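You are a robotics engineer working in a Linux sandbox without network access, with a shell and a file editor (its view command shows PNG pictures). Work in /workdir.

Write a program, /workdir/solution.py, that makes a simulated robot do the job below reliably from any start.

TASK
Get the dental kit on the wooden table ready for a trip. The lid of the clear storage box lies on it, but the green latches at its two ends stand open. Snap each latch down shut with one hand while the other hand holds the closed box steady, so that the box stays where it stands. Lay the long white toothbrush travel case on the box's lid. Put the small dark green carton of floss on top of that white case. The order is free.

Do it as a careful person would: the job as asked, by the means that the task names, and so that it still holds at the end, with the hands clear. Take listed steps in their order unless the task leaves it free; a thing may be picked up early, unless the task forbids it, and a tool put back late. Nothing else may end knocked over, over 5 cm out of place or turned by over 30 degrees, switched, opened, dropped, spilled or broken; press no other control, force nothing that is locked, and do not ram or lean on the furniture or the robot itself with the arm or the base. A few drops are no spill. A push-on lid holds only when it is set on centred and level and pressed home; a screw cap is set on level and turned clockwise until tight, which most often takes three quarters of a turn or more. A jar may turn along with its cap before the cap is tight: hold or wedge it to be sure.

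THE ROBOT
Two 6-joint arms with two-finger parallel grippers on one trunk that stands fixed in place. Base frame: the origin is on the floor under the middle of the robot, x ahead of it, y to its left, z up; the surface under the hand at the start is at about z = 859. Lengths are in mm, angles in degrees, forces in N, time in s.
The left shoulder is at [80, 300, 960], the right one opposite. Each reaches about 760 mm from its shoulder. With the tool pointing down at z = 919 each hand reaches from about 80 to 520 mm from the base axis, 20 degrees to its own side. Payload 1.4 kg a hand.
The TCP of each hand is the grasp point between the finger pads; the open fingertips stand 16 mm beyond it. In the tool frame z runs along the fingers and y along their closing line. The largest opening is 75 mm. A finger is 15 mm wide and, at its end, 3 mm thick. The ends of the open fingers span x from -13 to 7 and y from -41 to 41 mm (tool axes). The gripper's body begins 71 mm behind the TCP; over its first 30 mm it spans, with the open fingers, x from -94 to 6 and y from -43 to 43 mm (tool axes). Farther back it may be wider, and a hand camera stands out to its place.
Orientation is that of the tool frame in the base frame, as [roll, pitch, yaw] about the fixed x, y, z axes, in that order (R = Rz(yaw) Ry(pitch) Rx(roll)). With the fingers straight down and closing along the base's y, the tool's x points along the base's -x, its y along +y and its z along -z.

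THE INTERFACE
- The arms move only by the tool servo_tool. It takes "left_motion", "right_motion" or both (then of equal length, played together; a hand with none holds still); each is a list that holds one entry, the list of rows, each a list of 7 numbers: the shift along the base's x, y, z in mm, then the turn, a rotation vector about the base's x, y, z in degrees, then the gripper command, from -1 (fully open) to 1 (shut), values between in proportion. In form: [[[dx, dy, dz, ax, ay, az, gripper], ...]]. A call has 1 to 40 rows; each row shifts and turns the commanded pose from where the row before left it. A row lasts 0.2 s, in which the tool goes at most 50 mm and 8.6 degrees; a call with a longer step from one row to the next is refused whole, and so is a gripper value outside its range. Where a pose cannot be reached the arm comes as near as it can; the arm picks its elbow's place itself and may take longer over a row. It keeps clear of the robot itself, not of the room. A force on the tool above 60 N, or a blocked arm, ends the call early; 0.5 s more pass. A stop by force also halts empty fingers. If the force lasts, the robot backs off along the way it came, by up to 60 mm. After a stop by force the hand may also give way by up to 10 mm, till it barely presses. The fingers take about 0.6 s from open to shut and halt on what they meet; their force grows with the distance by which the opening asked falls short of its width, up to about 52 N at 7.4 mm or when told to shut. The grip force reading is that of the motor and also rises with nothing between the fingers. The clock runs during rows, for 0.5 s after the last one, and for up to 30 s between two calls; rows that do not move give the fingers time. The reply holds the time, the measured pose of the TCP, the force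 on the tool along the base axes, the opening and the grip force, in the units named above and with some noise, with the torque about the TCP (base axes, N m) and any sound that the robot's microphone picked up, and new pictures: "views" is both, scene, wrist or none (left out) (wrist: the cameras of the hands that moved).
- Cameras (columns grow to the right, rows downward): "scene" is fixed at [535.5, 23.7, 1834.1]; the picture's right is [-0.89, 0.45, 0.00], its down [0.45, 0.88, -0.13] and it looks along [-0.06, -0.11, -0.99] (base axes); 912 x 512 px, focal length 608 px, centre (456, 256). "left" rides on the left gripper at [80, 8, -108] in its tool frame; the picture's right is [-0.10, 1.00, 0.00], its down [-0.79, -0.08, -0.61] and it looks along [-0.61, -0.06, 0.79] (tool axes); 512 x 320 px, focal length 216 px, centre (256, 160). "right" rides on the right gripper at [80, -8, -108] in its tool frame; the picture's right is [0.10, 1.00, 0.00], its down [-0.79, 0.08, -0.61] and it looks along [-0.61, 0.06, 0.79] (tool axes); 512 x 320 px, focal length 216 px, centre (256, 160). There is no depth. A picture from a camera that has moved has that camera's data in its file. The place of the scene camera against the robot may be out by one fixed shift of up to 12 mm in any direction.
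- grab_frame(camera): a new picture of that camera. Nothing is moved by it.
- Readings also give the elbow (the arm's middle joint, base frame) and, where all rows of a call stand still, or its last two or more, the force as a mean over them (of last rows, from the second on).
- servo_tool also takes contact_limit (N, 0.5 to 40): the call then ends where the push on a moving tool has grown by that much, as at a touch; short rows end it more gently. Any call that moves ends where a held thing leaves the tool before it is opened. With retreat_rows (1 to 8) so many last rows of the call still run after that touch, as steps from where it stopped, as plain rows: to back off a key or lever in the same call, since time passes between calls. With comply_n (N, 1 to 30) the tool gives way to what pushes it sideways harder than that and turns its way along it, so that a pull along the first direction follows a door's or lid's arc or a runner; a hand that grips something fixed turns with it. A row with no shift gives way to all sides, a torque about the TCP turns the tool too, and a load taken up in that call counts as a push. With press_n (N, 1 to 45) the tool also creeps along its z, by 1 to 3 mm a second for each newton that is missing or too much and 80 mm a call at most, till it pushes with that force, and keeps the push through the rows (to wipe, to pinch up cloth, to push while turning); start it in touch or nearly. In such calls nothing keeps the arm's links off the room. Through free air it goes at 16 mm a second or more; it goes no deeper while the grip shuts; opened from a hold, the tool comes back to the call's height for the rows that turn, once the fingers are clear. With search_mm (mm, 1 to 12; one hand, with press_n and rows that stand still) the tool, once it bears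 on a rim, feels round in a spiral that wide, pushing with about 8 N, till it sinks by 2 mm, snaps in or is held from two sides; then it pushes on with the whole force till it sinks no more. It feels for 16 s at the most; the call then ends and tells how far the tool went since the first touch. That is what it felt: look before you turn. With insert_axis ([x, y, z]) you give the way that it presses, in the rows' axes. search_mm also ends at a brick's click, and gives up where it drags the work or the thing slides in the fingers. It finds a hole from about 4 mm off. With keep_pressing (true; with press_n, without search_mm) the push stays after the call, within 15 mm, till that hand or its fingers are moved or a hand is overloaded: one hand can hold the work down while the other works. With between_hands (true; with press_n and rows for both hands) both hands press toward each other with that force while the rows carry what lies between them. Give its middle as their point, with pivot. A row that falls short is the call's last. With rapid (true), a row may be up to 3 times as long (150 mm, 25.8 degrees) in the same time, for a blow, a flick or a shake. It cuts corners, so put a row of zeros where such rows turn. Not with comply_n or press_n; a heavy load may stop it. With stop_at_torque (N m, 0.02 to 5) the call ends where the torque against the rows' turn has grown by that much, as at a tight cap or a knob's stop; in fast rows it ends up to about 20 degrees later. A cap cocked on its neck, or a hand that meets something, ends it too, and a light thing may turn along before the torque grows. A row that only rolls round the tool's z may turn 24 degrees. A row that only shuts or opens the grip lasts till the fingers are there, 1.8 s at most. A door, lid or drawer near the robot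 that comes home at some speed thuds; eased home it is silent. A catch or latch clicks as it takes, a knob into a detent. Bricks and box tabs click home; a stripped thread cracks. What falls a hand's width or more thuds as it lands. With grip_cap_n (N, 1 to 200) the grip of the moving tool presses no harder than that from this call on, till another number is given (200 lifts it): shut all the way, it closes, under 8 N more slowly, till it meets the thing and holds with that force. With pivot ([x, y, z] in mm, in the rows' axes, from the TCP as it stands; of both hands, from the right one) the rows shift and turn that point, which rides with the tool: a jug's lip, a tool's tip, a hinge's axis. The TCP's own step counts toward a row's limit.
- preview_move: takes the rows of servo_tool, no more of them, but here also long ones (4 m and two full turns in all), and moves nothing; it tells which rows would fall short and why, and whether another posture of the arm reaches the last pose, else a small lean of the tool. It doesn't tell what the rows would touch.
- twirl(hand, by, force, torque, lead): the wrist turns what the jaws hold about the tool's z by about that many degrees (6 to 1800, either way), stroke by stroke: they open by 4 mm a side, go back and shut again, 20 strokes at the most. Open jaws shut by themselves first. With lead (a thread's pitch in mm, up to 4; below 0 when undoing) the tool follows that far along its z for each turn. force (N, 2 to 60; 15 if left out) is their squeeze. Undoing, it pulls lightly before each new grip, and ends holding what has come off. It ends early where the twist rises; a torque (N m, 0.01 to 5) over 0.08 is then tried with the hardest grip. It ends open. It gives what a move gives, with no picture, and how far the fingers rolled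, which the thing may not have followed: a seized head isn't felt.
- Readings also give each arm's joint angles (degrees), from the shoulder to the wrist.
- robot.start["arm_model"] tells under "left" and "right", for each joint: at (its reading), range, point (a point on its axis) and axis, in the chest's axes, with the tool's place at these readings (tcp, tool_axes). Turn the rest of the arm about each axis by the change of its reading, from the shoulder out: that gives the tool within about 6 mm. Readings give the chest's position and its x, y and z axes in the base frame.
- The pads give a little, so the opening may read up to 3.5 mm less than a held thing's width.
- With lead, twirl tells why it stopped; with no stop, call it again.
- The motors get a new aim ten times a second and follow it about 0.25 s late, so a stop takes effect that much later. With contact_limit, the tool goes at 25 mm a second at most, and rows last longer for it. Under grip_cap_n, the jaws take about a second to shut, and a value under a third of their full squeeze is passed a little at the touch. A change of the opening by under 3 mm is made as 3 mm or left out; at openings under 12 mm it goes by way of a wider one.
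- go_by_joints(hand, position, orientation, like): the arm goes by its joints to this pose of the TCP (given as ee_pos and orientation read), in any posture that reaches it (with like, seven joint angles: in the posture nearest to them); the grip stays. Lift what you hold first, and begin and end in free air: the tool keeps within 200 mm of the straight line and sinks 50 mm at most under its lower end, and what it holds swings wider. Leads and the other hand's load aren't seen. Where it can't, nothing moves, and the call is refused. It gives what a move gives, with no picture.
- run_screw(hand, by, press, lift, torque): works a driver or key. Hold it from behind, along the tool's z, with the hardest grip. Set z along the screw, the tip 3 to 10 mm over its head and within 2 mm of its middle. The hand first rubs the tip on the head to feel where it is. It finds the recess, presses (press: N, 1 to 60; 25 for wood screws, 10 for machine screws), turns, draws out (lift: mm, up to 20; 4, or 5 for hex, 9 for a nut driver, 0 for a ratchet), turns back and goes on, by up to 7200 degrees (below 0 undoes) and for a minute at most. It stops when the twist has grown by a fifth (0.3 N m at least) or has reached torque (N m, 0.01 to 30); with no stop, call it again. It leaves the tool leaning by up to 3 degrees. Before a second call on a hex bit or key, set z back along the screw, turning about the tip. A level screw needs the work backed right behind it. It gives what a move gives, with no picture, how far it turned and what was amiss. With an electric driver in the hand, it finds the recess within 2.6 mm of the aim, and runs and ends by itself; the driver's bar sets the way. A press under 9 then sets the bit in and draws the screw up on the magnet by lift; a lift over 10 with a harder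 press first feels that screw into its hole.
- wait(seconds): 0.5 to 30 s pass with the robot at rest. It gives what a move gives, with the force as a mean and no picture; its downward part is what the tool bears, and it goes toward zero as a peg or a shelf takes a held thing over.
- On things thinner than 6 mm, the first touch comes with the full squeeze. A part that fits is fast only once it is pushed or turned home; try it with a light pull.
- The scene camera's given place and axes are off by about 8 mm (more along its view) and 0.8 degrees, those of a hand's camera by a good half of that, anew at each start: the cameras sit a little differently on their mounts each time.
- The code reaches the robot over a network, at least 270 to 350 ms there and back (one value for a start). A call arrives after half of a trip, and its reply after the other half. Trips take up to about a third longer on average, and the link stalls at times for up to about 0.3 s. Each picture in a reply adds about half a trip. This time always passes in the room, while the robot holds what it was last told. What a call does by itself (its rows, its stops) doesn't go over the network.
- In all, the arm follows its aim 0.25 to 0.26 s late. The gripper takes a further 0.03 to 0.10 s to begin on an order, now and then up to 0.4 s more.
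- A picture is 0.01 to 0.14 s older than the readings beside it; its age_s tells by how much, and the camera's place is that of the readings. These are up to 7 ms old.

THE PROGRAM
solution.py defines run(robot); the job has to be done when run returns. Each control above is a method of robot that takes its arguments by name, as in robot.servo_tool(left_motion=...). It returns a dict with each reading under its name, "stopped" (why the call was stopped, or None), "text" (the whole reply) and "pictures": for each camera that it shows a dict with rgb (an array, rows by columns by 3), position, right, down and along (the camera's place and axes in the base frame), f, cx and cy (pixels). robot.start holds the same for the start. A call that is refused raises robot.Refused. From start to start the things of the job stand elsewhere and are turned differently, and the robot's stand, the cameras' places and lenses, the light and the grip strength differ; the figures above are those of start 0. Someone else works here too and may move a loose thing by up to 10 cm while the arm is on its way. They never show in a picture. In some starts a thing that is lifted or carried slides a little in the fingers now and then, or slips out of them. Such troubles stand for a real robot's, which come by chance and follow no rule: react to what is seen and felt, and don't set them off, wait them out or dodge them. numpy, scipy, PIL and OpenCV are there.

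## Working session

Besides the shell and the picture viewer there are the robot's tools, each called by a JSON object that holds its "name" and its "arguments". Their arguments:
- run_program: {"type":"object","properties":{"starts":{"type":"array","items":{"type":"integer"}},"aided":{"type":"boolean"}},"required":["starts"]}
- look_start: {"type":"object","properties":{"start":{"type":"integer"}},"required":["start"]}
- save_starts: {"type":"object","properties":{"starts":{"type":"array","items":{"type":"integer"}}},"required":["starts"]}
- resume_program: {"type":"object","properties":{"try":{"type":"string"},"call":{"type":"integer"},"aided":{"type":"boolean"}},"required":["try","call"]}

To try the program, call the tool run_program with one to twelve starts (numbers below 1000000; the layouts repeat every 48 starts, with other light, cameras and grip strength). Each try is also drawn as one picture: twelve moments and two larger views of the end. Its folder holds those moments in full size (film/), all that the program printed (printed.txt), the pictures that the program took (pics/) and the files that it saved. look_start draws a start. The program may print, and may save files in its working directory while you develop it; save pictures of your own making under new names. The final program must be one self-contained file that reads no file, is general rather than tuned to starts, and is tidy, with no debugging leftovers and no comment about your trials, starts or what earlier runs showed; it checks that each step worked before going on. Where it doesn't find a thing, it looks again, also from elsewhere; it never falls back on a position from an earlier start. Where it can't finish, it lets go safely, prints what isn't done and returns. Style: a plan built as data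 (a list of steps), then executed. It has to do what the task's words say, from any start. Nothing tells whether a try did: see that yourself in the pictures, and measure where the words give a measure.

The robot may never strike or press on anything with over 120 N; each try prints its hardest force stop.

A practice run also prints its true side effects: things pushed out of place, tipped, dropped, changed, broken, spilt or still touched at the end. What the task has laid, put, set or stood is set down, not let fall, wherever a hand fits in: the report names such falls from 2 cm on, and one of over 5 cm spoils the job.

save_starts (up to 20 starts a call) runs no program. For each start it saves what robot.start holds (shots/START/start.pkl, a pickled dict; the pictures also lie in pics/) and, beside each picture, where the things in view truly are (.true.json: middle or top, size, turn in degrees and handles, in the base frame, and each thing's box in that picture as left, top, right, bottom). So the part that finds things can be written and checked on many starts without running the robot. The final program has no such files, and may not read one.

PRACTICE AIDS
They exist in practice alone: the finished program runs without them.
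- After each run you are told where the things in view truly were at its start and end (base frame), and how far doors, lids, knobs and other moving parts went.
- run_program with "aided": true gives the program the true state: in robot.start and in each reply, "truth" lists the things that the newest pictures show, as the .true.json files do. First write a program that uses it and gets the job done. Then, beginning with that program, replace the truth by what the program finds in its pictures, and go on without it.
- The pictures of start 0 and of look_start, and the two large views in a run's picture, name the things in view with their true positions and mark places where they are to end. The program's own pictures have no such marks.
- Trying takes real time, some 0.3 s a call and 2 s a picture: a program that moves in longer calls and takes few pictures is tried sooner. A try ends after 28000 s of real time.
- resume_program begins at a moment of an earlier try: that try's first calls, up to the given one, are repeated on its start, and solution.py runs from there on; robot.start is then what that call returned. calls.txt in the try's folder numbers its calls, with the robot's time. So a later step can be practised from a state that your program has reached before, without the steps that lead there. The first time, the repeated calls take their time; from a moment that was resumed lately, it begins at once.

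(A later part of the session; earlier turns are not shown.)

```bash
cd /workdir && cat src/a_geom.py && cat src/d_job.py
```

```text
"""Get the dental kit ready: shut both latches, lay the case on the lid, put the floss on the case.

One Kalman filter holds the places and sizes of the things together with the errors of the cameras
and the joints; it is fed by the outlines seen in the pictures. Hand poses are chosen by a search
over reach and clearance. Forces are made by commanding the soft joints beyond where they stand.
Units: mm, degrees, N.
"""
from contextlib import suppress
from dataclasses import dataclass, field
from itertools import product, takewhile

import cv2
import numpy as np
from scipy.spatial.distance import cdist
from scipy.spatial.transform import Rotation

PLAN = [
    dict(step="survey", goal="find the things"),
    dict(step="shut_latch", goal="snap the first latch shut", args=("latch A",)),
    dict(step="shut_latch", goal="snap the second latch shut", args=("latch B",)),
    dict(step="put", goal="lay the toothbrush case on the lid", args=("case", "box")),
    dict(step="put", goal="put the floss on the case", args=("floss", "case")),
    dict(step="withdraw", goal="take the hands clear and check the result"),
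]
ATTEMPTS, PASSES = 3, 2                               # of a step in a row, and through the plan

X, Y, Z = np.eye(3)
DOWN = np.diag([-1.0, 1.0, -1.0])
HANDS = ("left", "right")
OTHER = dict(left="right", right="left")

# First guesses (width, length, height), which the pictures then correct.
SIZES = dict(box=(160, 262, 81), lozenges=(24, 49.5, 41.5), floss=(29, 44, 19.3),
             case=(50.5, 194, 33), tester=(62, 89, 22))
TABLE_HEIGHT = 859
RAISED = dict(case=("box",), floss=("box", "case"))   # what a thing may lie on, besides the table
LEEWAY = dict(box=(38, 30, 200), case=(0, 55, 200))   # for what is set on a thing: across, along, turn
GRIP_FORCE = dict(case=16, floss=9)
DETENT_PUSHES = (4, 6, 9)                             # on an open latch, one after the other till it gives
PUSHES = (7, 14, 20, 25, 30, 35, 40, 45, 50)          # on a latch, one after the other till it clicks
PUSH_DEPTHS = (18, 23)                                # below its hinge, for a level and for an upright finger
LATCH_END = {"latch A": 1, "latch B": -1}
HINGE_INSET = (3.4, 4.0)                              # from the lid's end and from its top
LATCH_PLATE = ((-38.7, -2.5, 5), (38.7, 26.5, 8.5))   # of an open latch, from its hinge's middle

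# Sections of a finger in the tool frame: z, back x, front x, thickness.
FINGER = np.array([(16, -4.8, 5.9, 2), (8, -9.9, 5.6, 3.8), (0, -16.3, 5.3, 5.6), (-8, -22.1, 5, 7),
                   (-17, -28.4, 4.8, 10.2), (-26, -34.9, 4.7, 14.2), (-36, -43, 4.6, 18.5),
                   (-46, -60, 4.5, 22.8), (-58, -90, 5, 24)])
PARKED = np.array([-27, -15, 106, 72, 90, 0.0])       # joint angles of an arm that is out of the way
LOOKOUTS = [(500, 220), (520, -220), (650, 150), (680, -150), (420, 60), (420, -60), (520, 380), (520, -400)]
STIFFNESS = np.array([80, 80, 80, 10, 10, 10])        # of the joints, N m per radian
WIDEST_LEAD = (265, 54, 29.2)                         # of a command: shift, turn, one joint; more counts as blocked


class Trouble(Exception):
    """A step has not worked."""


# ---------------------------------------------------------------- geometry

def norm(v):
    return np.linalg.norm(v, axis=-1)


def unit(v):
    return v / (norm(v)[..., None] + 1e-9)


def over(value, limit=0):
    return np.maximum(value - limit, 0)


def ramp(value, zero, one):
    return np.clip((value - zero) / (one - zero), 0, 1)


def rot(axis, degrees):
    """Rotation matrices about one unit axis."""
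    angle, cross = np.radians(degrees)[..., None, None], np.cross(np.eye(3), axis)
    return np.eye(3) + np.sin(angle) * cross + (1 - np.cos(angle)) * (cross @ cross)


def spin(vector):
    """Rotation matrices of rotation vectors."""
    return Rotation.from_rotvec(np.radians(vector)).as_matrix()


def heading(v):
    return np.degrees(np.arctan2(v[..., 1], v[..., 0]))


def apply(axes, v):
    return (axes @ v[..., None])[..., 0]


def placed(points, origin, axes):
    """Points given in a frame, in that frame's parent."""
    return origin[..., None, :] + points @ np.swapaxes(axes, -1, -2)


def corners(low, high):
    return np.array([[x, y, z] for x in (low[0], high[0]) for y in (low[1], high[1])
                     for z in (low[2], high[2])], float)


def rounded_bar():
    """The toothbrush case at unit size: a rounded section and chamfered ends."""
    angle = np.radians(np.arange(7.5, 360, 15))
    x, z = (np.sign(v) * abs(v) ** (2 / 3.5) for v in (np.cos(angle), np.sin(angle)))
    return np.concatenate([np.c_[x * width, np.full(len(x), end * length), 0.5 + z * height] for end in (1, -1)
                           for width, length, height in ((0.5, 0.487, 0.5), (0.45, 0.5, 0.42))])


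BRICK = corners((-0.5, -0.5, 0), (0.5, 0.5, 1))
BAR = rounded_bar()


def block_distance(points, block):
    """Signed distance of points from a block, given as (middle of its foot, axes, size)."""
    origin, axes, size = block
    beyond = abs((points - origin) @ axes - Z * size / 2) - size / 2
    return norm(over(beyond)) + np.minimum(beyond.max(-1), 0)


def fingertip(finger):
    """In the tool frame: the tip of the shut fingers (0) or of one of the open ones (1, -1)."""
    return np.array([0.5, 38.5 * finger, 14])


def hand_balls(opening):
    """Groups of balls (x, y, z, radius) in the tool frame: two fingers, body, camera."""
    z, back, front, thick = FINGER.T
    radius = thick / 2
    fingers = [np.concatenate([np.c_[x, side * (opening / 2 + radius), z - 1, radius]
                               for x in (back + radius, front - radius)]) for side in (1, -1)]
    reach = max(opening / 2 + 12, 30)
    body = [(x, y, -76, 20) for x in (-8, -44, -80) for y in (-reach, 0, reach)] + [(-44, 0, -125, 38)]
    camera = [(15, 0, -122, 18), (50, 0, -122, 18), (88, 0, -119, 29)]
    return fingers + [np.array(body, float), np.array(camera, float)]


def minimise(cost, centre, spread, count=1500, rounds=8):
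    """Random search that breeds the best rows of parameters; returns the best row and its cost."""
    rng = np.random.default_rng(0)
    centre, spread = np.array(centre, float), np.array(spread, float)
    rows = np.vstack([centre, centre + spread * rng.uniform(-1, 1, (count, len(centre)))])
    costs = cost(rows)
    for k in range(rounds):
        best = np.argsort(costs)[:max(2, count // 60 >> k)]
        new = rows[rng.choice(best, count // 4)]
        new = new + rng.normal(size=new.shape) * spread * 0.2 * 0.68 ** k
        new = np.clip(new, centre - spread, centre + spread)
        rows, costs = np.vstack([rows[best], new]), np.r_[costs[best], cost(new)]
    return rows[costs.argmin()], costs.min()


class Arm:
    """Kinematics of one arm; all methods take stacks of joint angles or poses."""
    SHOULDER, UPPER, FOREARM, DROP = 20, 264, np.array([245, 0, 60.0]), 74
    TOOL = np.array([44, 0, 166.3])

    def __init__(self, hand, start):
        model = start["arm_model"][hand]
        points = np.array(model["point"]) + start["chest position"]
        self.side = 1 if hand == "right" else -1
        self.base = np.r_[points[0, :2], points[1, 2]]
        self.low, self.high = np.delete(model["range"], 2, 0).T
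        self.straight = np.degrees(np.arctan2(self.FOREARM[2], self.FOREARM[0]))
        self.low[2] = self.straight + 8

    def chain(self, q):
        """Shoulder, elbow, wrist joint, wrist centre and tool axes."""
        swing = rot(Z, self.side * q[..., 0])
        upper, fore, wrist = (swing @ rot(Y, q[..., 1:2 + k].sum(-1) - 90 * k) for k in range(3))
        shoulder = self.base + swing @ X * self.SHOULDER
        elbow = shoulder + upper @ Z * self.UPPER
        joint = elbow + fore @ self.FOREARM
        axes = wrist @ rot(X, self.side * (90 - q[..., 4])) @ rot(Z, -self.side * q[..., 5]) @ DOWN
        return shoulder, elbow, joint, joint - wrist @ Z * self.DROP, axes

    def pose(self, q):
        *_, centre, axes = self.chain(q)
        return centre + axes @ self.TOOL, axes

    def solve(self, tcp, axes):
        """Joint angles of a pose; beyond reach the elbow's angle goes on falling below its limit."""
        centre = tcp - axes @ self.TOOL - self.base
        swing = heading(centre)
        wrist = rot(Z, -swing) @ axes @ DOWN
        pitch = np.arctan2(wrist[..., 0, 2], wrist[..., 2, 2])
        lean, roll = np.arcsin(np.clip(wrist[..., 1, 2], -1, 1)), np.arctan2(wrist[..., 1, 0], wrist[..., 1, 1])
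        out = norm(centre[..., :2]) + self.DROP * np.sin(pitch) - self.SHOULDER
        up = centre[..., 2] + self.DROP * np.cos(pitch)
        upper, fore = self.UPPER, norm(self.FOREARM)
        cosine = (out ** 2 + up ** 2 - upper ** 2 - fore ** 2) / (2 * upper * fore)
        bend = np.arccos(np.clip(cosine, -1, 1)) - 2 * over(cosine, 1)
        lift = np.arctan2(out, up) - np.arctan2(fore * np.sin(bend), upper + fore * np.cos(bend))
        lift, bend, pitch, lean, roll = np.degrees(np.broadcast_arrays(lift, bend, pitch, lean, roll))
        bend = bend + self.straight
        return np.stack([self.side * swing, lift, bend, pitch - lift - bend + 180,
                         90 + self.side * lean, -self.side * roll], -1)

    def pushing(self, q, tip, force):
        """The command under which a fingertip that is held at q pushes with this force."""
        tcp, axes = self.pose(q[..., None, :] + np.vstack([np.zeros(6), 0.01 * np.eye(6)]))
        tip = tcp + axes @ tip
        torque = (tip[..., 1:, :] - tip[..., :1, :]) @ force / np.radians(0.01) / 1000
        return q + np.degrees(torque / STIFFNESS)

    def wind_up(self, q, tip, force):
        """The share of the widest allowed lead that this push takes."""
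        command = self.pushing(q, tip, force)
        (tcp, axes), (aim, aim_axes) = self.pose(q), self.pose(command)
        turn = np.degrees(np.arccos(np.clip(((axes * aim_axes).sum((-1, -2)) - 1) / 2, -1, 1)))
        return (np.stack([norm(aim - tcp), turn, abs(command - q).max(-1)], -1) / WIDEST_LEAD).max(-1)

    def balls(self, q, hand):
        """Centres and radii of the hand's balls, followed by those along the arm."""
        shoulder, elbow, joint, centre, axes = self.chain(q)
        across = rot(Z, self.side * q[..., 0]) @ Y
        motor, arch = 64 * np.cross(across, unit(joint - centre)), 20 * np.cross(unit(joint - elbow), across)
        links = [centre, centre + motor, joint + 0.8 * motor, joint, *np.linspace(joint, elbow, 5)[1:4] + arch,
                 elbow, (elbow + shoulder) / 2]
        tool = placed(hand[:, :3], centre + axes @ self.TOOL, axes)
        return np.concatenate([tool, np.stack(links, -2)], -2), np.r_[hand[:, 3], 44, 40, 36, 46, 40, 42, 52, 55, 45]


# ---------------------------------------------------------------- the job

class Job:
    """The steps of the plan. Each checks its own result and raises Trouble if that is not right."""

    def __init__(self, robot):
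        self.body = Body(robot)
        self.world = self.body.world
        self.planner = Planner(self.world)
        self.troubles = Trouble, robot.Refused
        self.done, self.unseen, self.taken_at = set(), set(SIZES), {}
        self.lookouts = iter(LOOKOUTS * ATTEMPTS)
        self.deeper, self.share = dict.fromkeys(LATCH_END, 0), 1      # learnt from pushes that fail

    def travel(self, hand, goal, step=35):
        body = self.body
        body.follow(hand, self.planner.route(hand, body.true(hand), goal, body.openings[hand],
                                             body.true(OTHER[hand]))[1:], step)

    def shift(self, hand, goal, within=None):
        """Move a hand a short way to a place, turning it only as far as its reach needs."""
        arm, start = self.body.arms[hand], self.body.true(hand)
        tcp, axes = arm.pose(start)

        def cost(q):
            there, turned = arm.pose(q)
            return (norm(there - goal) / 2) ** 2 + 100 * ((turned - axes) ** 2).sum((1, 2)) + self.planner.strain(hand, q)

        end = minimise(cost, start, np.full(6, 2 + norm(goal - tcp) / 3), 1500, 12)[0]
        self.body.follow(hand, np.linspace(start, end, 4)[1:], 18, within)

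    def rise(self, hand, height):
        """Lift a hand while drawing it back along its fingers."""
        tcp, axes = self.world.tool(hand, self.body.joints)
        self.shift(hand, tcp + height * unit(Z - axes[:, 2]))

    def parked(self, hand):
        return norm(self.body.joints[hand] - PARKED) < 5

    def park(self, *hands):
        for hand in hands:
            if not self.parked(hand):
                self.travel(hand, PARKED + self.world.joint_error(hand))

    def look(self, hand, name, may_be_hidden=False):
        """Take a picture in which a thing must be found, where it was or anywhere else."""
        shot = self.body.shoot(hand)
        seen = self.world.observe(shot, [name])[name]
        if not (seen or (seen is None and may_be_hidden) or self.world.find(name, shot)):
            raise Trouble(f"the {name} is not seen where it was")

    def view(self, hand, points, distance, seen_from=()):
        self.travel(hand, self.planner.view(hand, points, self.body.true(OTHER[hand]), distance, seen_from))
        return self.body.shoot(hand)

    def search(self, *needed):
        """See all things with the scene camera; for a needed one that it misses, look over the table with the hands."""
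        def take_in(shot):
            seen = self.world.observe(shot, self.unseen)
            from_below = sorted(self.unseen, key=lambda name: (len(RAISED.get(name, ())), name))
            self.unseen -= {name for name in from_below if seen.get(name) or self.world.find(name, shot)}

        self.park(*HANDS)
        self.unseen = set(SIZES)
        take_in(self.body.shoot("scene"))
        while self.unseen.intersection(needed):
            spot = next(self.lookouts, None)
            if not spot:
                raise Trouble(f"the {min(self.unseen.intersection(needed))} is nowhere to be seen")
            hand = "left" if spot[1] > 0 else "right"
            self.park(OTHER[hand])
            take_in(self.view(hand, [*spot, self.world.top("table")] + BRICK * [200, 200, 0], 330))

    def need(self, *names):
        if self.unseen.intersection(names):
            self.search(*names)

    def survey(self):
        """Find the things, and show them to each hand from two sides, which measures that arm's errors too."""
        world = self.world
        for hand in HANDS:
            if not self.parked(hand):
                self.rise(hand, 130)
        self.search("box", *GRIP_FORCE)
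        for hand, arm in self.body.arms.items():
            name = min(GRIP_FORCE, key=lambda name: norm(world.block(name)[0] - arm.base))
            latch = min(LATCH_END, key=lambda latch: norm(world.hinge(latch)[0] - arm.base))
            points = np.vstack([placed(BRICK * size, origin, axes)
                                for origin, axes, size in (world.block(name), world.plate(latch, 90))])
            eyes = []
            for _ in range(4):
                shot = self.view(hand, points, 270, eyes)
                seen = world.observe(shot, [name])
                eyes.append(world.camera(shot)[0])
                for other in SIZES:
                    if other not in seen or (other == name and not seen[name]):
                        world.find(other, shot)
                if len(eyes) > 1 and seen["box"]:
                    break
            self.park(hand)

    def stroke(self, way, *end):
        return self.planner.latch_stroke(way.pusher, way.latch, way.finger, way.push, *end)

    def hold_box(self, way):
        """Bring the pusher over the latch and set the holder down on the lid."""
        body, world, planner = self.body, self.world, self.planner
        if planner.arm_gap(way.pusher, self.stroke(way), body.true(way.holder)).min() < 50:
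            self.park(way.holder)
        body.fingers(way.pusher, 75 * abs(way.finger))
        body.fingers(way.holder, 0)
        self.travel(way.pusher, self.stroke(way)[0])
        seen = [world.observe(body.shoot(way.pusher), ["box"])["box"]]
        self.travel(way.holder, planner.lid_touch(way.holder, way.latch, way.hold)[0])
        for hand in (way.holder, way.pusher):
            if hand == way.pusher:
                body.follow(hand, self.stroke(way)[1], 12)
            seen.append(world.observe(body.shoot(hand))["box"])
            if not any(seen[-2:]):
                raise Trouble("the box is not seen where it was")
        body.follow(way.holder, planner.lid_touch(way.holder, way.latch, way.hold)[1:], 10)
        for force in (7, 16):
            body.drive(body.pressing(way.holder, 0, -force * Z), 10)

    def start_latch(self, way):
        """Take the open latch down out of its detent, bearing on it harder if it holds the fingertip up."""
        body, arm = self.body, self.body.arms[way.pusher]
        _, above, touch, past = self.stroke(way)[:4]
        body.follow(way.pusher, above, 12, within=4)
        body.follow(way.pusher, [touch, past], 5)
        for force in (*DETENT_PUSHES, None):
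            if body.place(way.pusher)[2] < arm.pose(past)[0][2] + 9:
                return
            if force:
                body.drive(body.pressing(way.pusher, way.finger, -force * Z), 8, rest=1, and_back=True)
        raise Trouble("the latch does not fold")

    def fold_latch(self, way):
        """Fold the latch on till the fingertip lies against it, anew if that is too near the hinge.
        Returns whether the latch has clicked already."""
        body, arm = self.body, self.body.arms[way.pusher]
        depth = np.interp(-leaning(way.push)[2, 2], (0, 1), PUSH_DEPTHS) + self.deeper[way.latch]
        height = arm.pose(self.stroke(way, depth)[-1])[0][2]
        depth -= over(arm.pose(self.stroke(way)[3])[0][2] - body.place(way.pusher)[2])
        for count in range(3):
            if count:
                body.follow(way.pusher, self.stroke(way)[3], 8)
            clicks = body.clicks
            body.follow(way.pusher, self.stroke(way, depth, 2)[4:], 3)
            too_high = body.place(way.pusher)[2] - height
            if too_high < 3 or body.clicks > clicks:
                break
            depth += min(too_high - 1, 5)
        return body.clicks > clicks

    def snap_latch(self, way):
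        """Push on the folded latch, harder step by step, till it clicks; the holder pushes against that."""
        body, axes, clicks = self.body, self.world.hinge(way.latch)[1], self.body.clicks
        shut = body.arms[way.pusher].pose(self.stroke(way)[-1])[0]
        places = []
        for strength in PUSHES:
            push, hold = latch_forces(axes[:, 1], strength, self.share)
            utmost = 1.35 if strength == PUSHES[-1] else 1      # the robot itself ends the last push
            body.drive(body.pressing(way.pusher, way.finger, push, utmost) | body.pressing(way.holder, 0, hold), 12, rest=2)
            if body.clicks > clicks:
                return
            places.append(np.array([body.place(way.pusher), body.place(way.holder)]) @ axes)
            (aside, _, up), (_, forward, _) = places[-1] - places[:2][-1]
            if up > 6 or abs(aside) > 20:
                self.deeper[way.latch] += 3
                raise Trouble("the finger slides off the latch")
            if abs(forward) > 10:
                self.share *= 0.75 if forward > 0 else 1.25
                raise Trouble("the hold on the box slips")
            if strength == PUSHES[-2]:
                self.deeper[way.latch] += -4 if (shut - body.place(way.pusher)) @ axes[:, 1] > 6 else 3
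        raise Trouble("the latch has not clicked")

    def leave_latch(self, way):
        """Take the pusher out and up, farther out if the latch catches it; then let the box go."""
        body, outward = self.body, self.world.hinge(way.latch)[1][:, 1]
        touch = body.arms[way.pusher].pose(self.stroke(way)[-1])[0]
        for room in (12 if way.latch in self.done else 22, 30, 42):
            self.shift(way.pusher, touch + room * outward, within=4)
            self.shift(way.pusher, touch + room * outward + 60 * Z)
            if body.place(way.pusher)[2] > touch[2] + 42:
                break
        body.follow(way.holder, self.planner.lid_touch(way.holder, way.latch, way.hold)[::-1], 15)
        self.world.doubt("box", (2, 2, 0, 0, 0, 1))

    def shut_latch(self, latch):
        """One hand holds the box by its lid while the other folds the latch down and pushes till it clicks."""
        body, world = self.body, self.world
        if latch in self.done:
            return
        self.need("box")
        way = self.planner.latching(latch)
        self.hold_box(way)
        clicks = body.clicks
        try:
            self.start_latch(way)
            clicks = body.clicks
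            self.fold_latch(way)
            if body.clicks == clicks:
                self.snap_latch(way)
        finally:
            if body.clicks > clicks:
                self.done.add(latch)
            world.assume(world.at[latch], *((0, 2) if latch in self.done else (30, 30)))
            self.leave_latch(way)

    def lies_on(self, name, target):
        """Whether a thing is believed to lie well inside the top of another."""
        origin, axes, size = self.world.block(target)
        offset = abs((self.world.block(name)[0] - origin) @ axes)[:2]
        return self.world.things[name].support == target and bool((offset < size[:2] * [0.3, 0.38]).all())

    def check_held(self, hand, name):
        origin, axes, size = self.world.block(name)
        if not -7 < self.body.openings[hand] - size[abs(axes[1]).argmax()] < 5:
            raise Trouble(f"the {name} is not squarely between the fingers")

    def reach_for(self, name, target):
        """Bring open fingers round a thing in a way that suits its target, looking on the way.
        Returns the hand, or None if the thing has been moved meanwhile."""
        body, world, planner = self.body, self.world, self.planner
        origin, axes, size = world.block(name)
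        ways = [(hand, quarter) for hand, arm in body.arms.items() for quarter in range(4)
                if size[1 - quarter % 2] < 60 and arm.side * origin[1] < 120]
        (cost, row), hand, quarter = min(((planner.transfer(hand, name, target, quarter), hand, quarter)
                                          for hand, quarter in ways), key=lambda way: way[0][0])
        if cost > 1000:
            raise Trouble(f"the {name} cannot be reached")
        grip, opening = planner.grip(name, quarter, row)
        self.park(OTHER[hand])
        body.fingers(hand, opening)
        self.travel(hand, planner.taking(hand, name, grip)[0])
        for stage in range(3):
            if stage:
                body.follow(hand, planner.taking(hand, name, grip)[1:stage + 1], 10, within=2)
            self.look(hand, name, may_be_hidden=stage == 2)
            place, turn, shape = world.block(name)
            if norm(place - origin) > 8 or norm(np.cross(turn[0], axes[0])) > 0.1 or abs(shape[2] - size[2]) > 4:
                if stage:
                    self.rise(hand, 50)
                return None
            origin = place
        return hand

    def pick(self, name, target):
        """Take a thing and lift it; returns the hand."""
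        body, world = self.body, self.world
        hand = next(filter(None, (self.reach_for(name, target) for _ in range(4))), None)
        if not hand:
            raise Trouble(f"the {name} does not stay in one place")
        body.fingers(hand, 0, GRIP_FORCE[name])
        self.taken_at[hand] = body.true(hand), world.things[name].support
        world.hold(name, hand, body.joints)
        self.check_held(hand, name)
        self.rise(hand, 40)
        self.check_held(hand, name)
        return hand

    def release(self, hand, name, support):
        """Open the fingers from a thing that stands on its support, and draw the hand back."""
        body, world = self.body, self.world
        origin, axes, _ = world.block(name, None, body.joints)
        world.lay(name, support, origin, heading(axes[:, 1]) - 90, 4)
        body.fingers(hand, body.openings[hand] + 22)
        self.rise(hand, 60)

    def put(self, name, target):
        """Carry a thing over its target, lower it there and let go."""
        body, world, planner = self.body, self.world, self.planner
        self.need(name, target)
        if name in self.done and self.lies_on(name, target):
            return
        if target != "box" and not self.lies_on(target, "box"):
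            raise Trouble(f"the {target} is not in its place")
        hand = self.pick(name, target)

        def above(*heights):
            return planner.setting_down(hand, target, world.block(name), row, heights)

        shot = body.shoot("scene")
        if world.observe(shot, [target])[target] is False:
            world.find(target, shot)
        row = planner.setting(hand, name, target)
        self.travel(hand, above(35)[0], 22)
        self.check_held(hand, name)
        world.observe(body.shoot(hand), [name])
        body.follow(hand, above(12), 6, within=2)
        world.observe(body.shoot(hand), [name])
        self.check_held(hand, name)
        body.follow(hand, above(10, -3), 4)
        self.check_held(hand, name)
        self.release(hand, name, target)
        self.done.add(name)
        self.search(name, target)
        if not self.lies_on(name, target):
            raise Trouble(f"the {name} does not lie well on the {target}")

    def withdraw(self):
        """With the hands parked, see once more that everything is as asked."""
        self.search("box", *GRIP_FORCE)
        self.park(*HANDS)
        self.world.find("box", self.body.shoot("scene"))
        for entry in PLAN:
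            args = entry.get("args")
            if entry["step"] == "put" and not self.lies_on(*args):
                raise Trouble("the {} is not on the {}".format(*args))
            if entry["step"] == "shut_latch" and self.world.get(*args)[0] > 35:
                self.done.discard(*args)
                raise Trouble("a latch stands open")

    def make_safe(self):
        """After trouble: stop pressing, put back what is still held, and take the hands away."""
        body, world = self.body, self.world
        body.drive({hand: [body.joints[hand]] for hand in HANDS}, 15, rest=4)
        for hand, arm in body.arms.items():
            name = next((name for name, thing in world.things.items() if thing.support == hand), None)
            if name:
                grasp, support = self.taken_at[hand]
                tcp, axes = arm.pose(grasp)
                if body.openings[hand] > 8 and norm(arm.pose(body.true(hand))[0] - tcp) > 8:
                    self.travel(hand, arm.solve(tcp + 15 * (Z - axes[:, 2]), axes), 20)
                    body.follow(hand, grasp, 5)
                self.release(hand, name, support)
            elif not self.parked(hand):
                self.rise(hand, 60)
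        self.park(*HANDS)

    def attempt(self, step, *args):
        """Try a step a few times, making safe and looking afresh in between; returns what stood in its way."""
        for count in range(ATTEMPTS):
            self.planner.wariness = 15 * count
            try:
                return step(*args)
            except self.troubles as trouble:
                last, self.unseen = trouble, set(SIZES)
            for _ in range(ATTEMPTS):
                with suppress(*self.troubles):
                    self.make_safe()
                    break
        return last


def run(robot):
    job = Job(robot)
    for _ in range(PASSES):
        troubles = {entry["goal"]: job.attempt(getattr(job, entry["step"]), *entry.get("args", ())) for entry in PLAN}
        if not any(troubles.values()):
            return
    for goal, trouble in troubles.items():
        if trouble:
            print(f"Not done: {goal} ({trouble})")
```

```bash
cd /workdir && cat src/c_motion.py
```

```text
# ---------------------------------------------------------------- choosing poses

ROUGH_HAND = np.array([(0, 0, 4, 14), (-12, 0, -22, 28), (-22, 0, -66, 40), (-68, 36, -66, 34), (-68, -36, -66, 34),
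                       (-44, 0, -122, 38), (40, 0, -122, 20), (88, 0, -119, 28)], float)
ELBOW_ROOM = np.r_[np.zeros(len(ROUGH_HAND) + 4), 10, 20, 30, 30, 20]   # which the robot keeps free of the other arm
TRUNK = np.array([20.0, 0, 700]), np.eye(3), np.array([240.0, 900, 220])
FIRM_PUSH = 32                         # the push on a latch that poses are chosen for
TIP_HALF = np.array([5.3, 1.5, 2])     # half the size of a fingertip
PICK_BACKOFF = (90, 35, 0)      # along the fingers: the far look, the near look, the grasp


def leaning(rows):
    """Tool axes from rows of (lean about x, lean about y, roll)."""
    return spin(rows[..., :3] * [1, 1, 0]) @ rot(Z, rows[..., 2]) @ DOWN


def latch_forces(outward, push, share=1):
    """The pushing and the holding hand's forces. The holder bears down hard, so that neither its own tip
    nor the box slides, and shares the push with the table."""
    hold, against = min(20 + 1.4 * push, 48), share * np.interp(push, (7, 30, 50), (0, 18, 27))
    return -push * (outward + 0.2 * Z), against * outward - np.sqrt(hold ** 2 - against ** 2) * Z


@dataclass
class Latching:
    """How the hands share the work on a latch."""
    latch: str
    pusher: str
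    holder: str
    finger: int                 # 0 for both together, 1 or -1 for one of the open ones
    push: np.ndarray            # the pusher's leaning and its shift along the hinge
    hold: np.ndarray            # the holder's leaning and its place from the hinge


class Planner:
    """Chooses true joint angles that reach a goal with room to spare."""

    def __init__(self, world):
        self.world, self.arms = world, world.arms
        self.wariness = 0       # further room between the arms

    def strain(self, hand, q, margin=8):
        """Cost of coming near the joints' limits."""
        arm, reading = self.arms[hand], q - self.world.joint_error(hand)
        left = np.minimum(reading - arm.low, arm.high - reading)
        return (0.1 * over(margin - left) ** 2 + 20 * over(-left)).sum(-1)

    def gaps(self, hand, q, balls, but=()):
        """The arm's distance from the table, from the robot's trunk and from each thing."""
        centres, radii = self.arms[hand].balls(q, balls)
        distances = [centres[..., 2] - self.world.top("table")]
        distances += [block_distance(centres, block) for block in (TRUNK, *self.world.obstacles(but).values())]
        return np.stack([(distance - radii).min(-1) for distance in distances], -1)

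    def arm_gap(self, hand, q, other_q):
        own, own_radii = self.arms[hand].balls(q, ROUGH_HAND)
        other, radii = self.arms[OTHER[hand]].balls(other_q, ROUGH_HAND)
        between = cdist(own.reshape(-1, 3), other.reshape(-1, 3)) - np.resize(radii + ELBOW_ROOM, other.size // 3)
        return (between.min(-1).reshape(own.shape[:-1]) - own_radii - ELBOW_ROOM).min(-1) - self.wariness

    def crowding(self, hand, q, balls, but=()):
        """Cost of a working pose near the table or near things; the fingertips may go nearer than the rest."""
        tips = balls[:, 2] > -20
        near, rest = self.gaps(hand, q, balls[tips], but), self.gaps(hand, q, balls[~tips], but)
        return (over(9 - near[..., 1:]) ** 2).sum(-1) + 0.5 * (over(12 - rest) ** 2).sum(-1)

    def load(self, hand, opening):
        """The balls of a hand together with points over what it holds."""
        balls = hand_balls(opening)
        for name, thing in self.world.things.items():
            if thing.support == hand:
                origin, axes, size = self.world.block(name)
                points = np.vstack([BRICK * size * [1, share, 1] for share in (0.15, 0.45, 0.75, 1)])
                balls.append(np.c_[placed(points, origin, axes), np.zeros(len(points))])
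        return np.vstack(balls)

    def route(self, hand, start, goal, opening, other_q):
        """A smooth path of joint angles that keeps away from the things and from the other arm."""
        arm, balls = self.arms[hand], self.load(hand, opening)
        way = np.linspace(0, 1, 15)[:, None]
        line = start + (goal - start) * way ** 2 * (3 - 2 * way)

        def paths(rows):
            return line + 3 * way * (1 - way) * ((1 - way) * rows[..., None, :6] + way * rows[..., None, 6:])

        def gaps(q):
            return np.concatenate([self.gaps(hand, q, balls), self.arm_gap(hand, q, other_q)[..., None]], -1)

        def cost(rows):
            q = paths(rows)
            length = norm(np.diff(arm.pose(q)[0], axis=-2)) + 2 * norm(np.diff(q, axis=-2))
            return (over(wanted - gaps(q)) ** 2).sum((-1, -2)) + self.strain(hand, q).sum(-1) + 0.5 * length.sum(-1)

        free, tcp = gaps(line), arm.pose(line)[0]
        wanted = np.minimum(32, np.minimum(*(free[k] + 0.35 * norm(tcp - tcp[k])[:, None] for k in (0, -1))))
        if (free > wanted - 3).all():
            return line
        path = paths(minimise(cost, np.zeros(12), np.tile([25, 35, 35, 35, 25, 25], 2), 240, 10)[0])
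        if (gaps(path) < np.minimum(free[[0, -1]].min(0), 5) - 4).any():
            raise Trouble(f"no free way for the {hand} hand")
        return np.clip(path, arm.low, arm.high)

    def view(self, hand, points, other_q, distance, seen_from=()):
        """A pose from which the hand's camera has these points in view, away from earlier viewpoints."""
        arm, (mount, mount_axes) = self.arms[hand], self.world.mounts[hand]

        def cost(q):
            tcp, axes = arm.pose(q)
            eye = tcp + axes @ mount
            local = (points - eye[:, None]) @ axes @ mount_axes
            across, down = np.degrees([abs(np.arctan2(local[..., 0], local[..., 2])),
                                       np.arctan2(local[..., 1], local[..., 2])])
            hidden = over(across, 42) + over(abs(down), 30) + over(np.minimum(down + 9, 34 - across + 0.4 * down))
            sight = eye - points.mean(0)
            return ((hidden ** 2).mean(-1) + ((norm(sight) - distance) / 20) ** 2 + 40 * (1 - unit(sight)[:, 2])
                    + sum(over(160 - norm(eye - earlier)) ** 2 / 300 for earlier in seen_from) + self.strain(hand, q, 12)
                    + (over(65 - self.gaps(hand, q, self.load(hand, 75))) ** 2).sum(-1)
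                    + over(60 - self.arm_gap(hand, q, other_q)) ** 2 + 15 * (1 + axes[:, 2, 2]) + (q[:, 5] / 50) ** 2)

        return minimise(cost, [20, 15, 85, 30, 90, 0], [45, 50, 55, 52, 45, 100])[0]

    def latch_stroke(self, hand, latch, finger, rows, depth=20, overshoot=0):
        """Joint angles that take a fingertip from above an open latch round with it till it is down.
        rows: leaning and shift along the hinge."""
        origin, axes = self.world.hinge(latch)
        tool = leaning(rows)[..., None, :, :]
        way = np.array([(0, 16, 30), (0, 16, 30), (0, 17, 10), (0, 16.5, -6), (0, 14, 3 - depth),
                        (0, LATCH_PLATE[1][2] - overshoot, -depth)])
        tips = origin + (way + rows[..., None, 3:] * X) @ axes.T
        tips[..., :1, :] += 22 * (Z - tool[..., 2])
        corner = fingertip(finger) - TIP_HALF * np.tanh(4 * axes[:, 1] @ tool)
        return self.arms[hand].solve(tips - apply(tool, corner), tool)

    def lid_touch(self, hand, latch, rows):
        """Joint angles that bring the shut fingertips down on the lid; rows: leaning and place from the hinge."""
        origin, axes = self.world.hinge(latch)
        tool = leaning(rows)[..., None, :, :]
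        tips = origin + rows[..., None, 3:] @ axes.T[:2] + np.outer(np.array([40, 18, 0]) + HINGE_INSET[1] + 3, Z)
        return self.arms[hand].solve(tips - tool @ fingertip(0), tool)

    def touch_cost(self, hand, latch, finger, q, force):
        """Cost of strokes q that end with a fingertip, and nothing else, pushing on the box."""
        arm, balls, tip = self.arms[hand], np.vstack(hand_balls(75 * abs(finger))), fingertip(finger)
        tcp, tool = arm.pose(q[:, -1])
        centres = placed(balls[:, :3], tcp, tool)
        origin, axes, size = self.world.block("box")
        tub, lid = (origin, axes, size - 10 * Y), (origin + (size[2] - 11) * Z, axes, np.r_[size[:2] + [10, 0], 11])
        from_box = np.minimum(block_distance(centres, tub), block_distance(centres, lid)) - balls[:, 3]
        from_latch = block_distance(centres, self.world.plate(latch, 0)) - balls[:, 3]
        higher = centres[..., 2] - (tcp + tool @ tip)[:, 2:]
        too_near = np.maximum(np.minimum(0.12 * norm(balls[:, :3] - tip) - 1, 10) - from_box,
                              np.minimum(0.2 * higher - 0.5, 10) - from_latch)
        return (self.strain(hand, q).max(-1) + 0.2 * self.strain(hand, arm.pushing(q[:, -1], tip, force), 3)
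                + 100 * over(arm.wind_up(q[:, -1], tip, force), 0.7) ** 2
                + 3 * over(too_near).max(-1) ** 2 + 15 * (1 + tool[:, 2, 2])
                + self.crowding(hand, q[:, -1], balls, ("box", latch)))

    def latch_push(self, hand, latch, finger, other_q):
        """The best way for this finger to push a latch, leaving room for the other arm: cost and row."""
        force = latch_forces(self.world.hinge(latch)[1][:, 1], FIRM_PUSH)[0]

        def cost(rows):
            q = self.latch_stroke(hand, latch, finger, rows)
            return (self.touch_cost(hand, latch, finger, q, force) + (rows[:, 3] / 12) ** 2 + 5 * abs(finger)
                    + 0.15 * over(50 - self.arm_gap(hand, q[:, ::5], other_q)).max(-1))

        return minimise(cost, np.zeros(4), [85, 85, 180, 24], 3000, 10)[::-1]

    def box_hold(self, hand, latch, line, other_q, other_aim):
        """The best way to hold the box against a push at this place along the hinge: cost and row.
        The other arm goes through other_q and is commanded as far as other_aim."""
        force = latch_forces(self.world.hinge(latch)[1][:, 1], FIRM_PUSH)[1]

        def cost(rows):
            q = self.lid_touch(hand, latch, rows)
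            aim = self.arms[hand].pushing(q[:, -1], fingertip(0), force)
            return (self.touch_cost(hand, latch, 0, q, force) + 0.02 * over(20 - self.arm_gap(hand, aim, other_aim)) ** 2
                    + 0.3 * over(30 - self.arm_gap(hand, q[:, ::2], other_q)).max(-1) ** 2
                    + ((rows[:, 3] - line) / 12) ** 2 + ((rows[:, 4] + 165) / 30) ** 2)

        return minimise(cost, [0, 0, 0, 0, -155], [65, 65, 180, 50, 65], 3000)[::-1]

    def latching(self, latch):
        """The best way to share a latch between the hands."""
        force, ways = latch_forces(self.world.hinge(latch)[1][:, 1], FIRM_PUSH)[0], []
        for pusher, holder in OTHER.items():
            unhindered = self.lid_touch(holder, latch, self.box_hold(holder, latch, 0, PARKED, PARKED)[1])[-1]
            (cost, push), finger = min(((self.latch_push(pusher, latch, finger, unhindered), finger)
                                        for finger in (0, 1, -1)), key=lambda way: way[0][0])
            stroke = self.latch_stroke(pusher, latch, finger, push)
            aim = self.arms[pusher].pushing(stroke[-1], fingertip(finger), force)
            hold_cost, hold = self.box_hold(holder, latch, push[3], stroke[[0, 2, -1]], aim)
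            ways.append((cost + 0.5 * hold_cost, Latching(latch, pusher, holder, finger, push, hold)))
        return min(ways, key=lambda way: way[0])[1]

    def setting_down(self, hand, target, grip, rows, heights):
        """Joint angles that hold a thing at these heights over a target.
        grip: the thing's foot and axes in the tool frame; rows: (across, along, turn) on the target."""
        origin, axes, size = self.world.block(target)
        tool = rot(Z, heading(axes[:, 0]) + rows[..., 2]) @ np.swapaxes(grip[1], -1, -2)
        tcp = origin + rows[..., :2] @ axes.T[:2] + size[2] * Z - apply(tool, grip[0])
        return self.arms[hand].solve(tcp[..., None, :] + np.outer(heights, Z), tool[..., None, :, :])

    def setting_cost(self, hand, name, target, grip, rows, balls):
        q = self.setting_down(hand, target, grip, rows, (30, 0))
        cost = self.strain(hand, q).max(-1) + self.crowding(hand, q[:, 1], balls[balls[:, 2] < -20], (name,))
        askew = abs((rows[:, 2] + 90) % 180 - 90)
        if target != "box":
            return cost + (askew / 25) ** 2 + (rows[:, 1] / 15) ** 2
        origin, axes, _ = self.world.block(target)
        from_other = norm((origin + rows[:, :2] @ axes.T[:2] - self.arms[OTHER[hand]].base)[:, :2])
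        return (cost + (askew / 12) ** 2 + (rows[:, 0] / 10) ** 2 + (rows[:, 1] / 10) ** 2
                + (over(from_other, 540) / 20) ** 2)

    def setting(self, hand, name, target):
        """The best row for setting down what the hand holds."""
        origin, axes, size = self.world.block(name)
        balls = np.vstack(hand_balls(min(abs(axes[1]) @ size + 20, 75)))
        return minimise(lambda rows: self.setting_cost(hand, name, target, (origin, axes), rows, balls),
                        [0, 0, 0], LEEWAY[target], 1000)[0]

    def grip(self, name, quarter, rows):
        """A thing's foot and axes in the tool frame, and the opening that goes round it.
        rows: (tilt about the closing line, roll and turn against the thing, shift along the thing)."""
        size = self.world.block(name)[2]
        tool = rot(Z, 90 * quarter + rows[..., 2]) @ rot(X, rows[..., 1]) @ rot(Y, rows[..., 0]) @ DOWN
        width = size[1 - quarter % 2]
        opening = min(width + 26, 75)
        height = 4.5 + 5.5 * abs(tool[..., 2, 0]) + over(opening / 2 * abs(tool[..., 2, 1]), 2.5)
        middle = rows[..., 3:4] * Y * (size[1] > 70) + size[2] / 2 * Z
        tip = middle + tool[..., 2] * ((height - size[2] / 2) / tool[..., 2, 2])[..., None]
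        axes = np.swapaxes(tool, -1, -2)
        return (FINGER[0, 0] * Z - apply(axes, tip), axes), opening

    def taking(self, hand, name, grip):
        """Joint angles that approach a thing and end with it at this place in the tool frame."""
        origin, axes, _ = self.world.block(name)
        tool = (axes @ np.swapaxes(grip[1], -1, -2))[..., None, :, :]
        return self.arms[hand].solve(origin - apply(tool, grip[0][..., None, :] + np.outer(PICK_BACKOFF, Z)), tool)

    def transfer(self, hand, name, target, quarter):
        """The best grasp from one side that also lets the hand set the thing on its target: cost and row."""
        def cost(rows):
            grip, opening = self.grip(name, quarter, rows)
            balls, q = np.vstack(hand_balls(opening)), self.taking(hand, name, grip)
            return (self.strain(hand, q).max(-1) + self.crowding(hand, q[:, 1:], balls, (name,)).max(-1)
                    + self.crowding(hand, q[:, 2], balls[balls[:, 2] < -70])
                    + self.setting_cost(hand, name, target, grip, rows[:, 4:], balls)
                    + ((rows[:, :4] / [18, 150 / opening, 3, 12]) ** 2).sum(-1) + opening / 5)

        row, least = minimise(cost, np.zeros(7), [55, 22, 18, 60, *LEEWAY[target]], 2400, 10)
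        return least, row


# ---------------------------------------------------------------- moving

class Body:
    """Drives the arms by joint angles and keeps the newest readings."""
    FRICTION = np.array([0.17, 0.73, 0.45, 0.32, 0.3, 0.24])    # degrees by which a moving joint trails

    def __init__(self, robot):
        self.robot, self.clicks = robot, 0
        self.arms = {hand: Arm(hand, robot.start) for hand in HANDS}
        shots = self.read(robot.start)
        self.world = World(self.arms, shots)
        for hand in HANDS:
            self.world.observe(shots[hand])
        self.command, self.adrift = dict(self.joints), set()
        self.aim = dict.fromkeys(HANDS, 75)
        self.lead = {hand: np.zeros(6) for hand in HANDS}

    def read(self, reply):
        self.joints = {hand: np.delete(np.array(reply[hand + "_joint angles"], float), 2) for hand in HANDS}
        self.openings = {hand: reply[hand + "_gripper_width"] for hand in HANDS}
        self.clicks += any(line.startswith("heard") and "click" in line for line in reply["text"].splitlines())
        return {camera: Shot(camera, picture, self.joints, self.openings)
                for camera, picture in (reply.get("pictures") or {}).items()}

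    def true(self, hand):
        return self.joints[hand] + self.world.joint_error(hand)

    def place(self, hand):
        return self.arms[hand].pose(self.true(hand))[0]

    def anchor(self, hand):
        """Rows are relative, so after a stop the commanded pose has to be made known again."""
        tcp, axes = self.arms[hand].pose(self.command[hand])
        try:
            reply = self.robot.go_by_joints(hand=hand, position=tcp.tolist(), like=np.insert(self.command[hand], 2, 0).tolist(),
                                            orientation=Rotation.from_matrix(axes).as_euler("xyz", degrees=True).tolist())
        except self.robot.Refused:
            return
        self.read(reply)
        if reply["stopped"]:
            self.command[hand] = self.joints[hand]
        else:
            self.adrift.remove(hand)

    def drive(self, commands, step=30, rest=0, and_back=False, **options):
        """Send the hands through lists of commanded joint angles, by at most step mm a row, and rest for some rows."""
        for hand in sorted(self.adrift):
            self.anchor(hand)
        paths = {hand: np.vstack([self.command[hand], np.clip(path, self.arms[hand].low - [0, 0, 4, 0, 0, 0] + 0.5,
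                                                              self.arms[hand].high - 0.5)])
                 for hand, path in commands.items()}

        def rows(hand, q):
            tcp, axes = self.arms[hand].pose(q)
            turns = Rotation.from_matrix(axes[1:] @ np.swapaxes(axes[:-1], 1, 2)).as_rotvec()
            return np.c_[np.diff(tcp, axis=0), np.degrees(turns), np.full(len(turns), 1 - self.aim[hand] / 37.5)]

        def along(path, marks):
            return np.stack([np.interp(marks, np.arange(len(path)), column) for column in path.T], -1)

        count = len(next(iter(paths.values())))
        marks = np.linspace(0, count - 1, 20 * count - 19)
        fine = np.array([rows(hand, along(path, marks)) for hand, path in paths.items()])
        need = np.maximum(norm(fine[..., :3]) / step, norm(fine[..., 3:6]) / min(7.5, step / 2)).max(0)
        run = np.r_[0, np.cumsum(need + 1e-9)]
        marks = np.interp(np.linspace(0, run[-1], int(run[-1]) + 2), run, marks)
        marks = np.r_[marks, [marks[-1]] * rest, marks[-2::-1] if and_back else []]
        for first in range(0, len(marks) - 1, 40):
            pieces = {hand: along(path, marks[first:first + 41]) for hand, path in paths.items()}
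            reply = self.robot.servo_tool(**{hand + "_motion": [rows(hand, q).tolist()] for hand, q in pieces.items()},
                                          **options)
            shots = self.read(reply)
            if reply["stopped"] or "out of reach" in reply["text"]:
                self.command.update({hand: self.joints[hand] for hand in paths})
                self.adrift.update(paths)
                raise Trouble(f"a move ended early ({reply['stopped'] or 'out of reach'})")
            self.command.update({hand: q[-1] for hand, q in pieces.items()})
        return shots

    def follow(self, hand, path, step=30, within=None):
        """Move through true joint angles, then correct till within so many mm."""
        arm, path = self.arms[hand], np.atleast_2d(path) - self.world.joint_error(hand)
        path += over(arm.low[2] - 2 - path[:, 2:3]) * [0, -0.5, 1, -0.5, 0, 0]      # beyond reach: as near as may be
        correction = 0
        for _ in range(3):
            commands, last = [], self.joints[hand]
            for q in path:
                moving = abs(q - last) > 0.08
                self.lead[hand] = lead = np.where(moving, np.sign(q - last) * self.FRICTION, self.lead[hand])
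                commands += ([] if commands else [last + lead]) + [q + lead + correction]
                last = np.where(moving, q, last)
            self.drive({hand: commands}, step, rest=1)
            if within is None or norm(arm.pose(path[-1])[0] - arm.pose(self.joints[hand])[0]) < within:
                return
            path, correction = path[-1:], correction + 0.5 * (path[-1] - self.joints[hand])

    def pressing(self, hand, finger, force, utmost=0.94):
        """The command under which a fingertip pushes on what it touches, within this share of the widest lead."""
        arm, q, tip = self.arms[hand], self.joints[hand], fingertip(finger)
        return {hand: [arm.pushing(q, tip, force / max(1, arm.wind_up(q, tip, force) / utmost))]}

    def fingers(self, hand, opening, force=200):
        self.aim[hand] = min(opening, 75)
        self.drive({hand: [self.command[hand]]}, rest=3, grip_cap_n=force)

    def shoot(self, camera):
        hand = camera if camera in HANDS else HANDS[0]
        return self.drive({hand: [self.command[hand]]}, views="wrist" if camera in HANDS else "scene")[camera]
```

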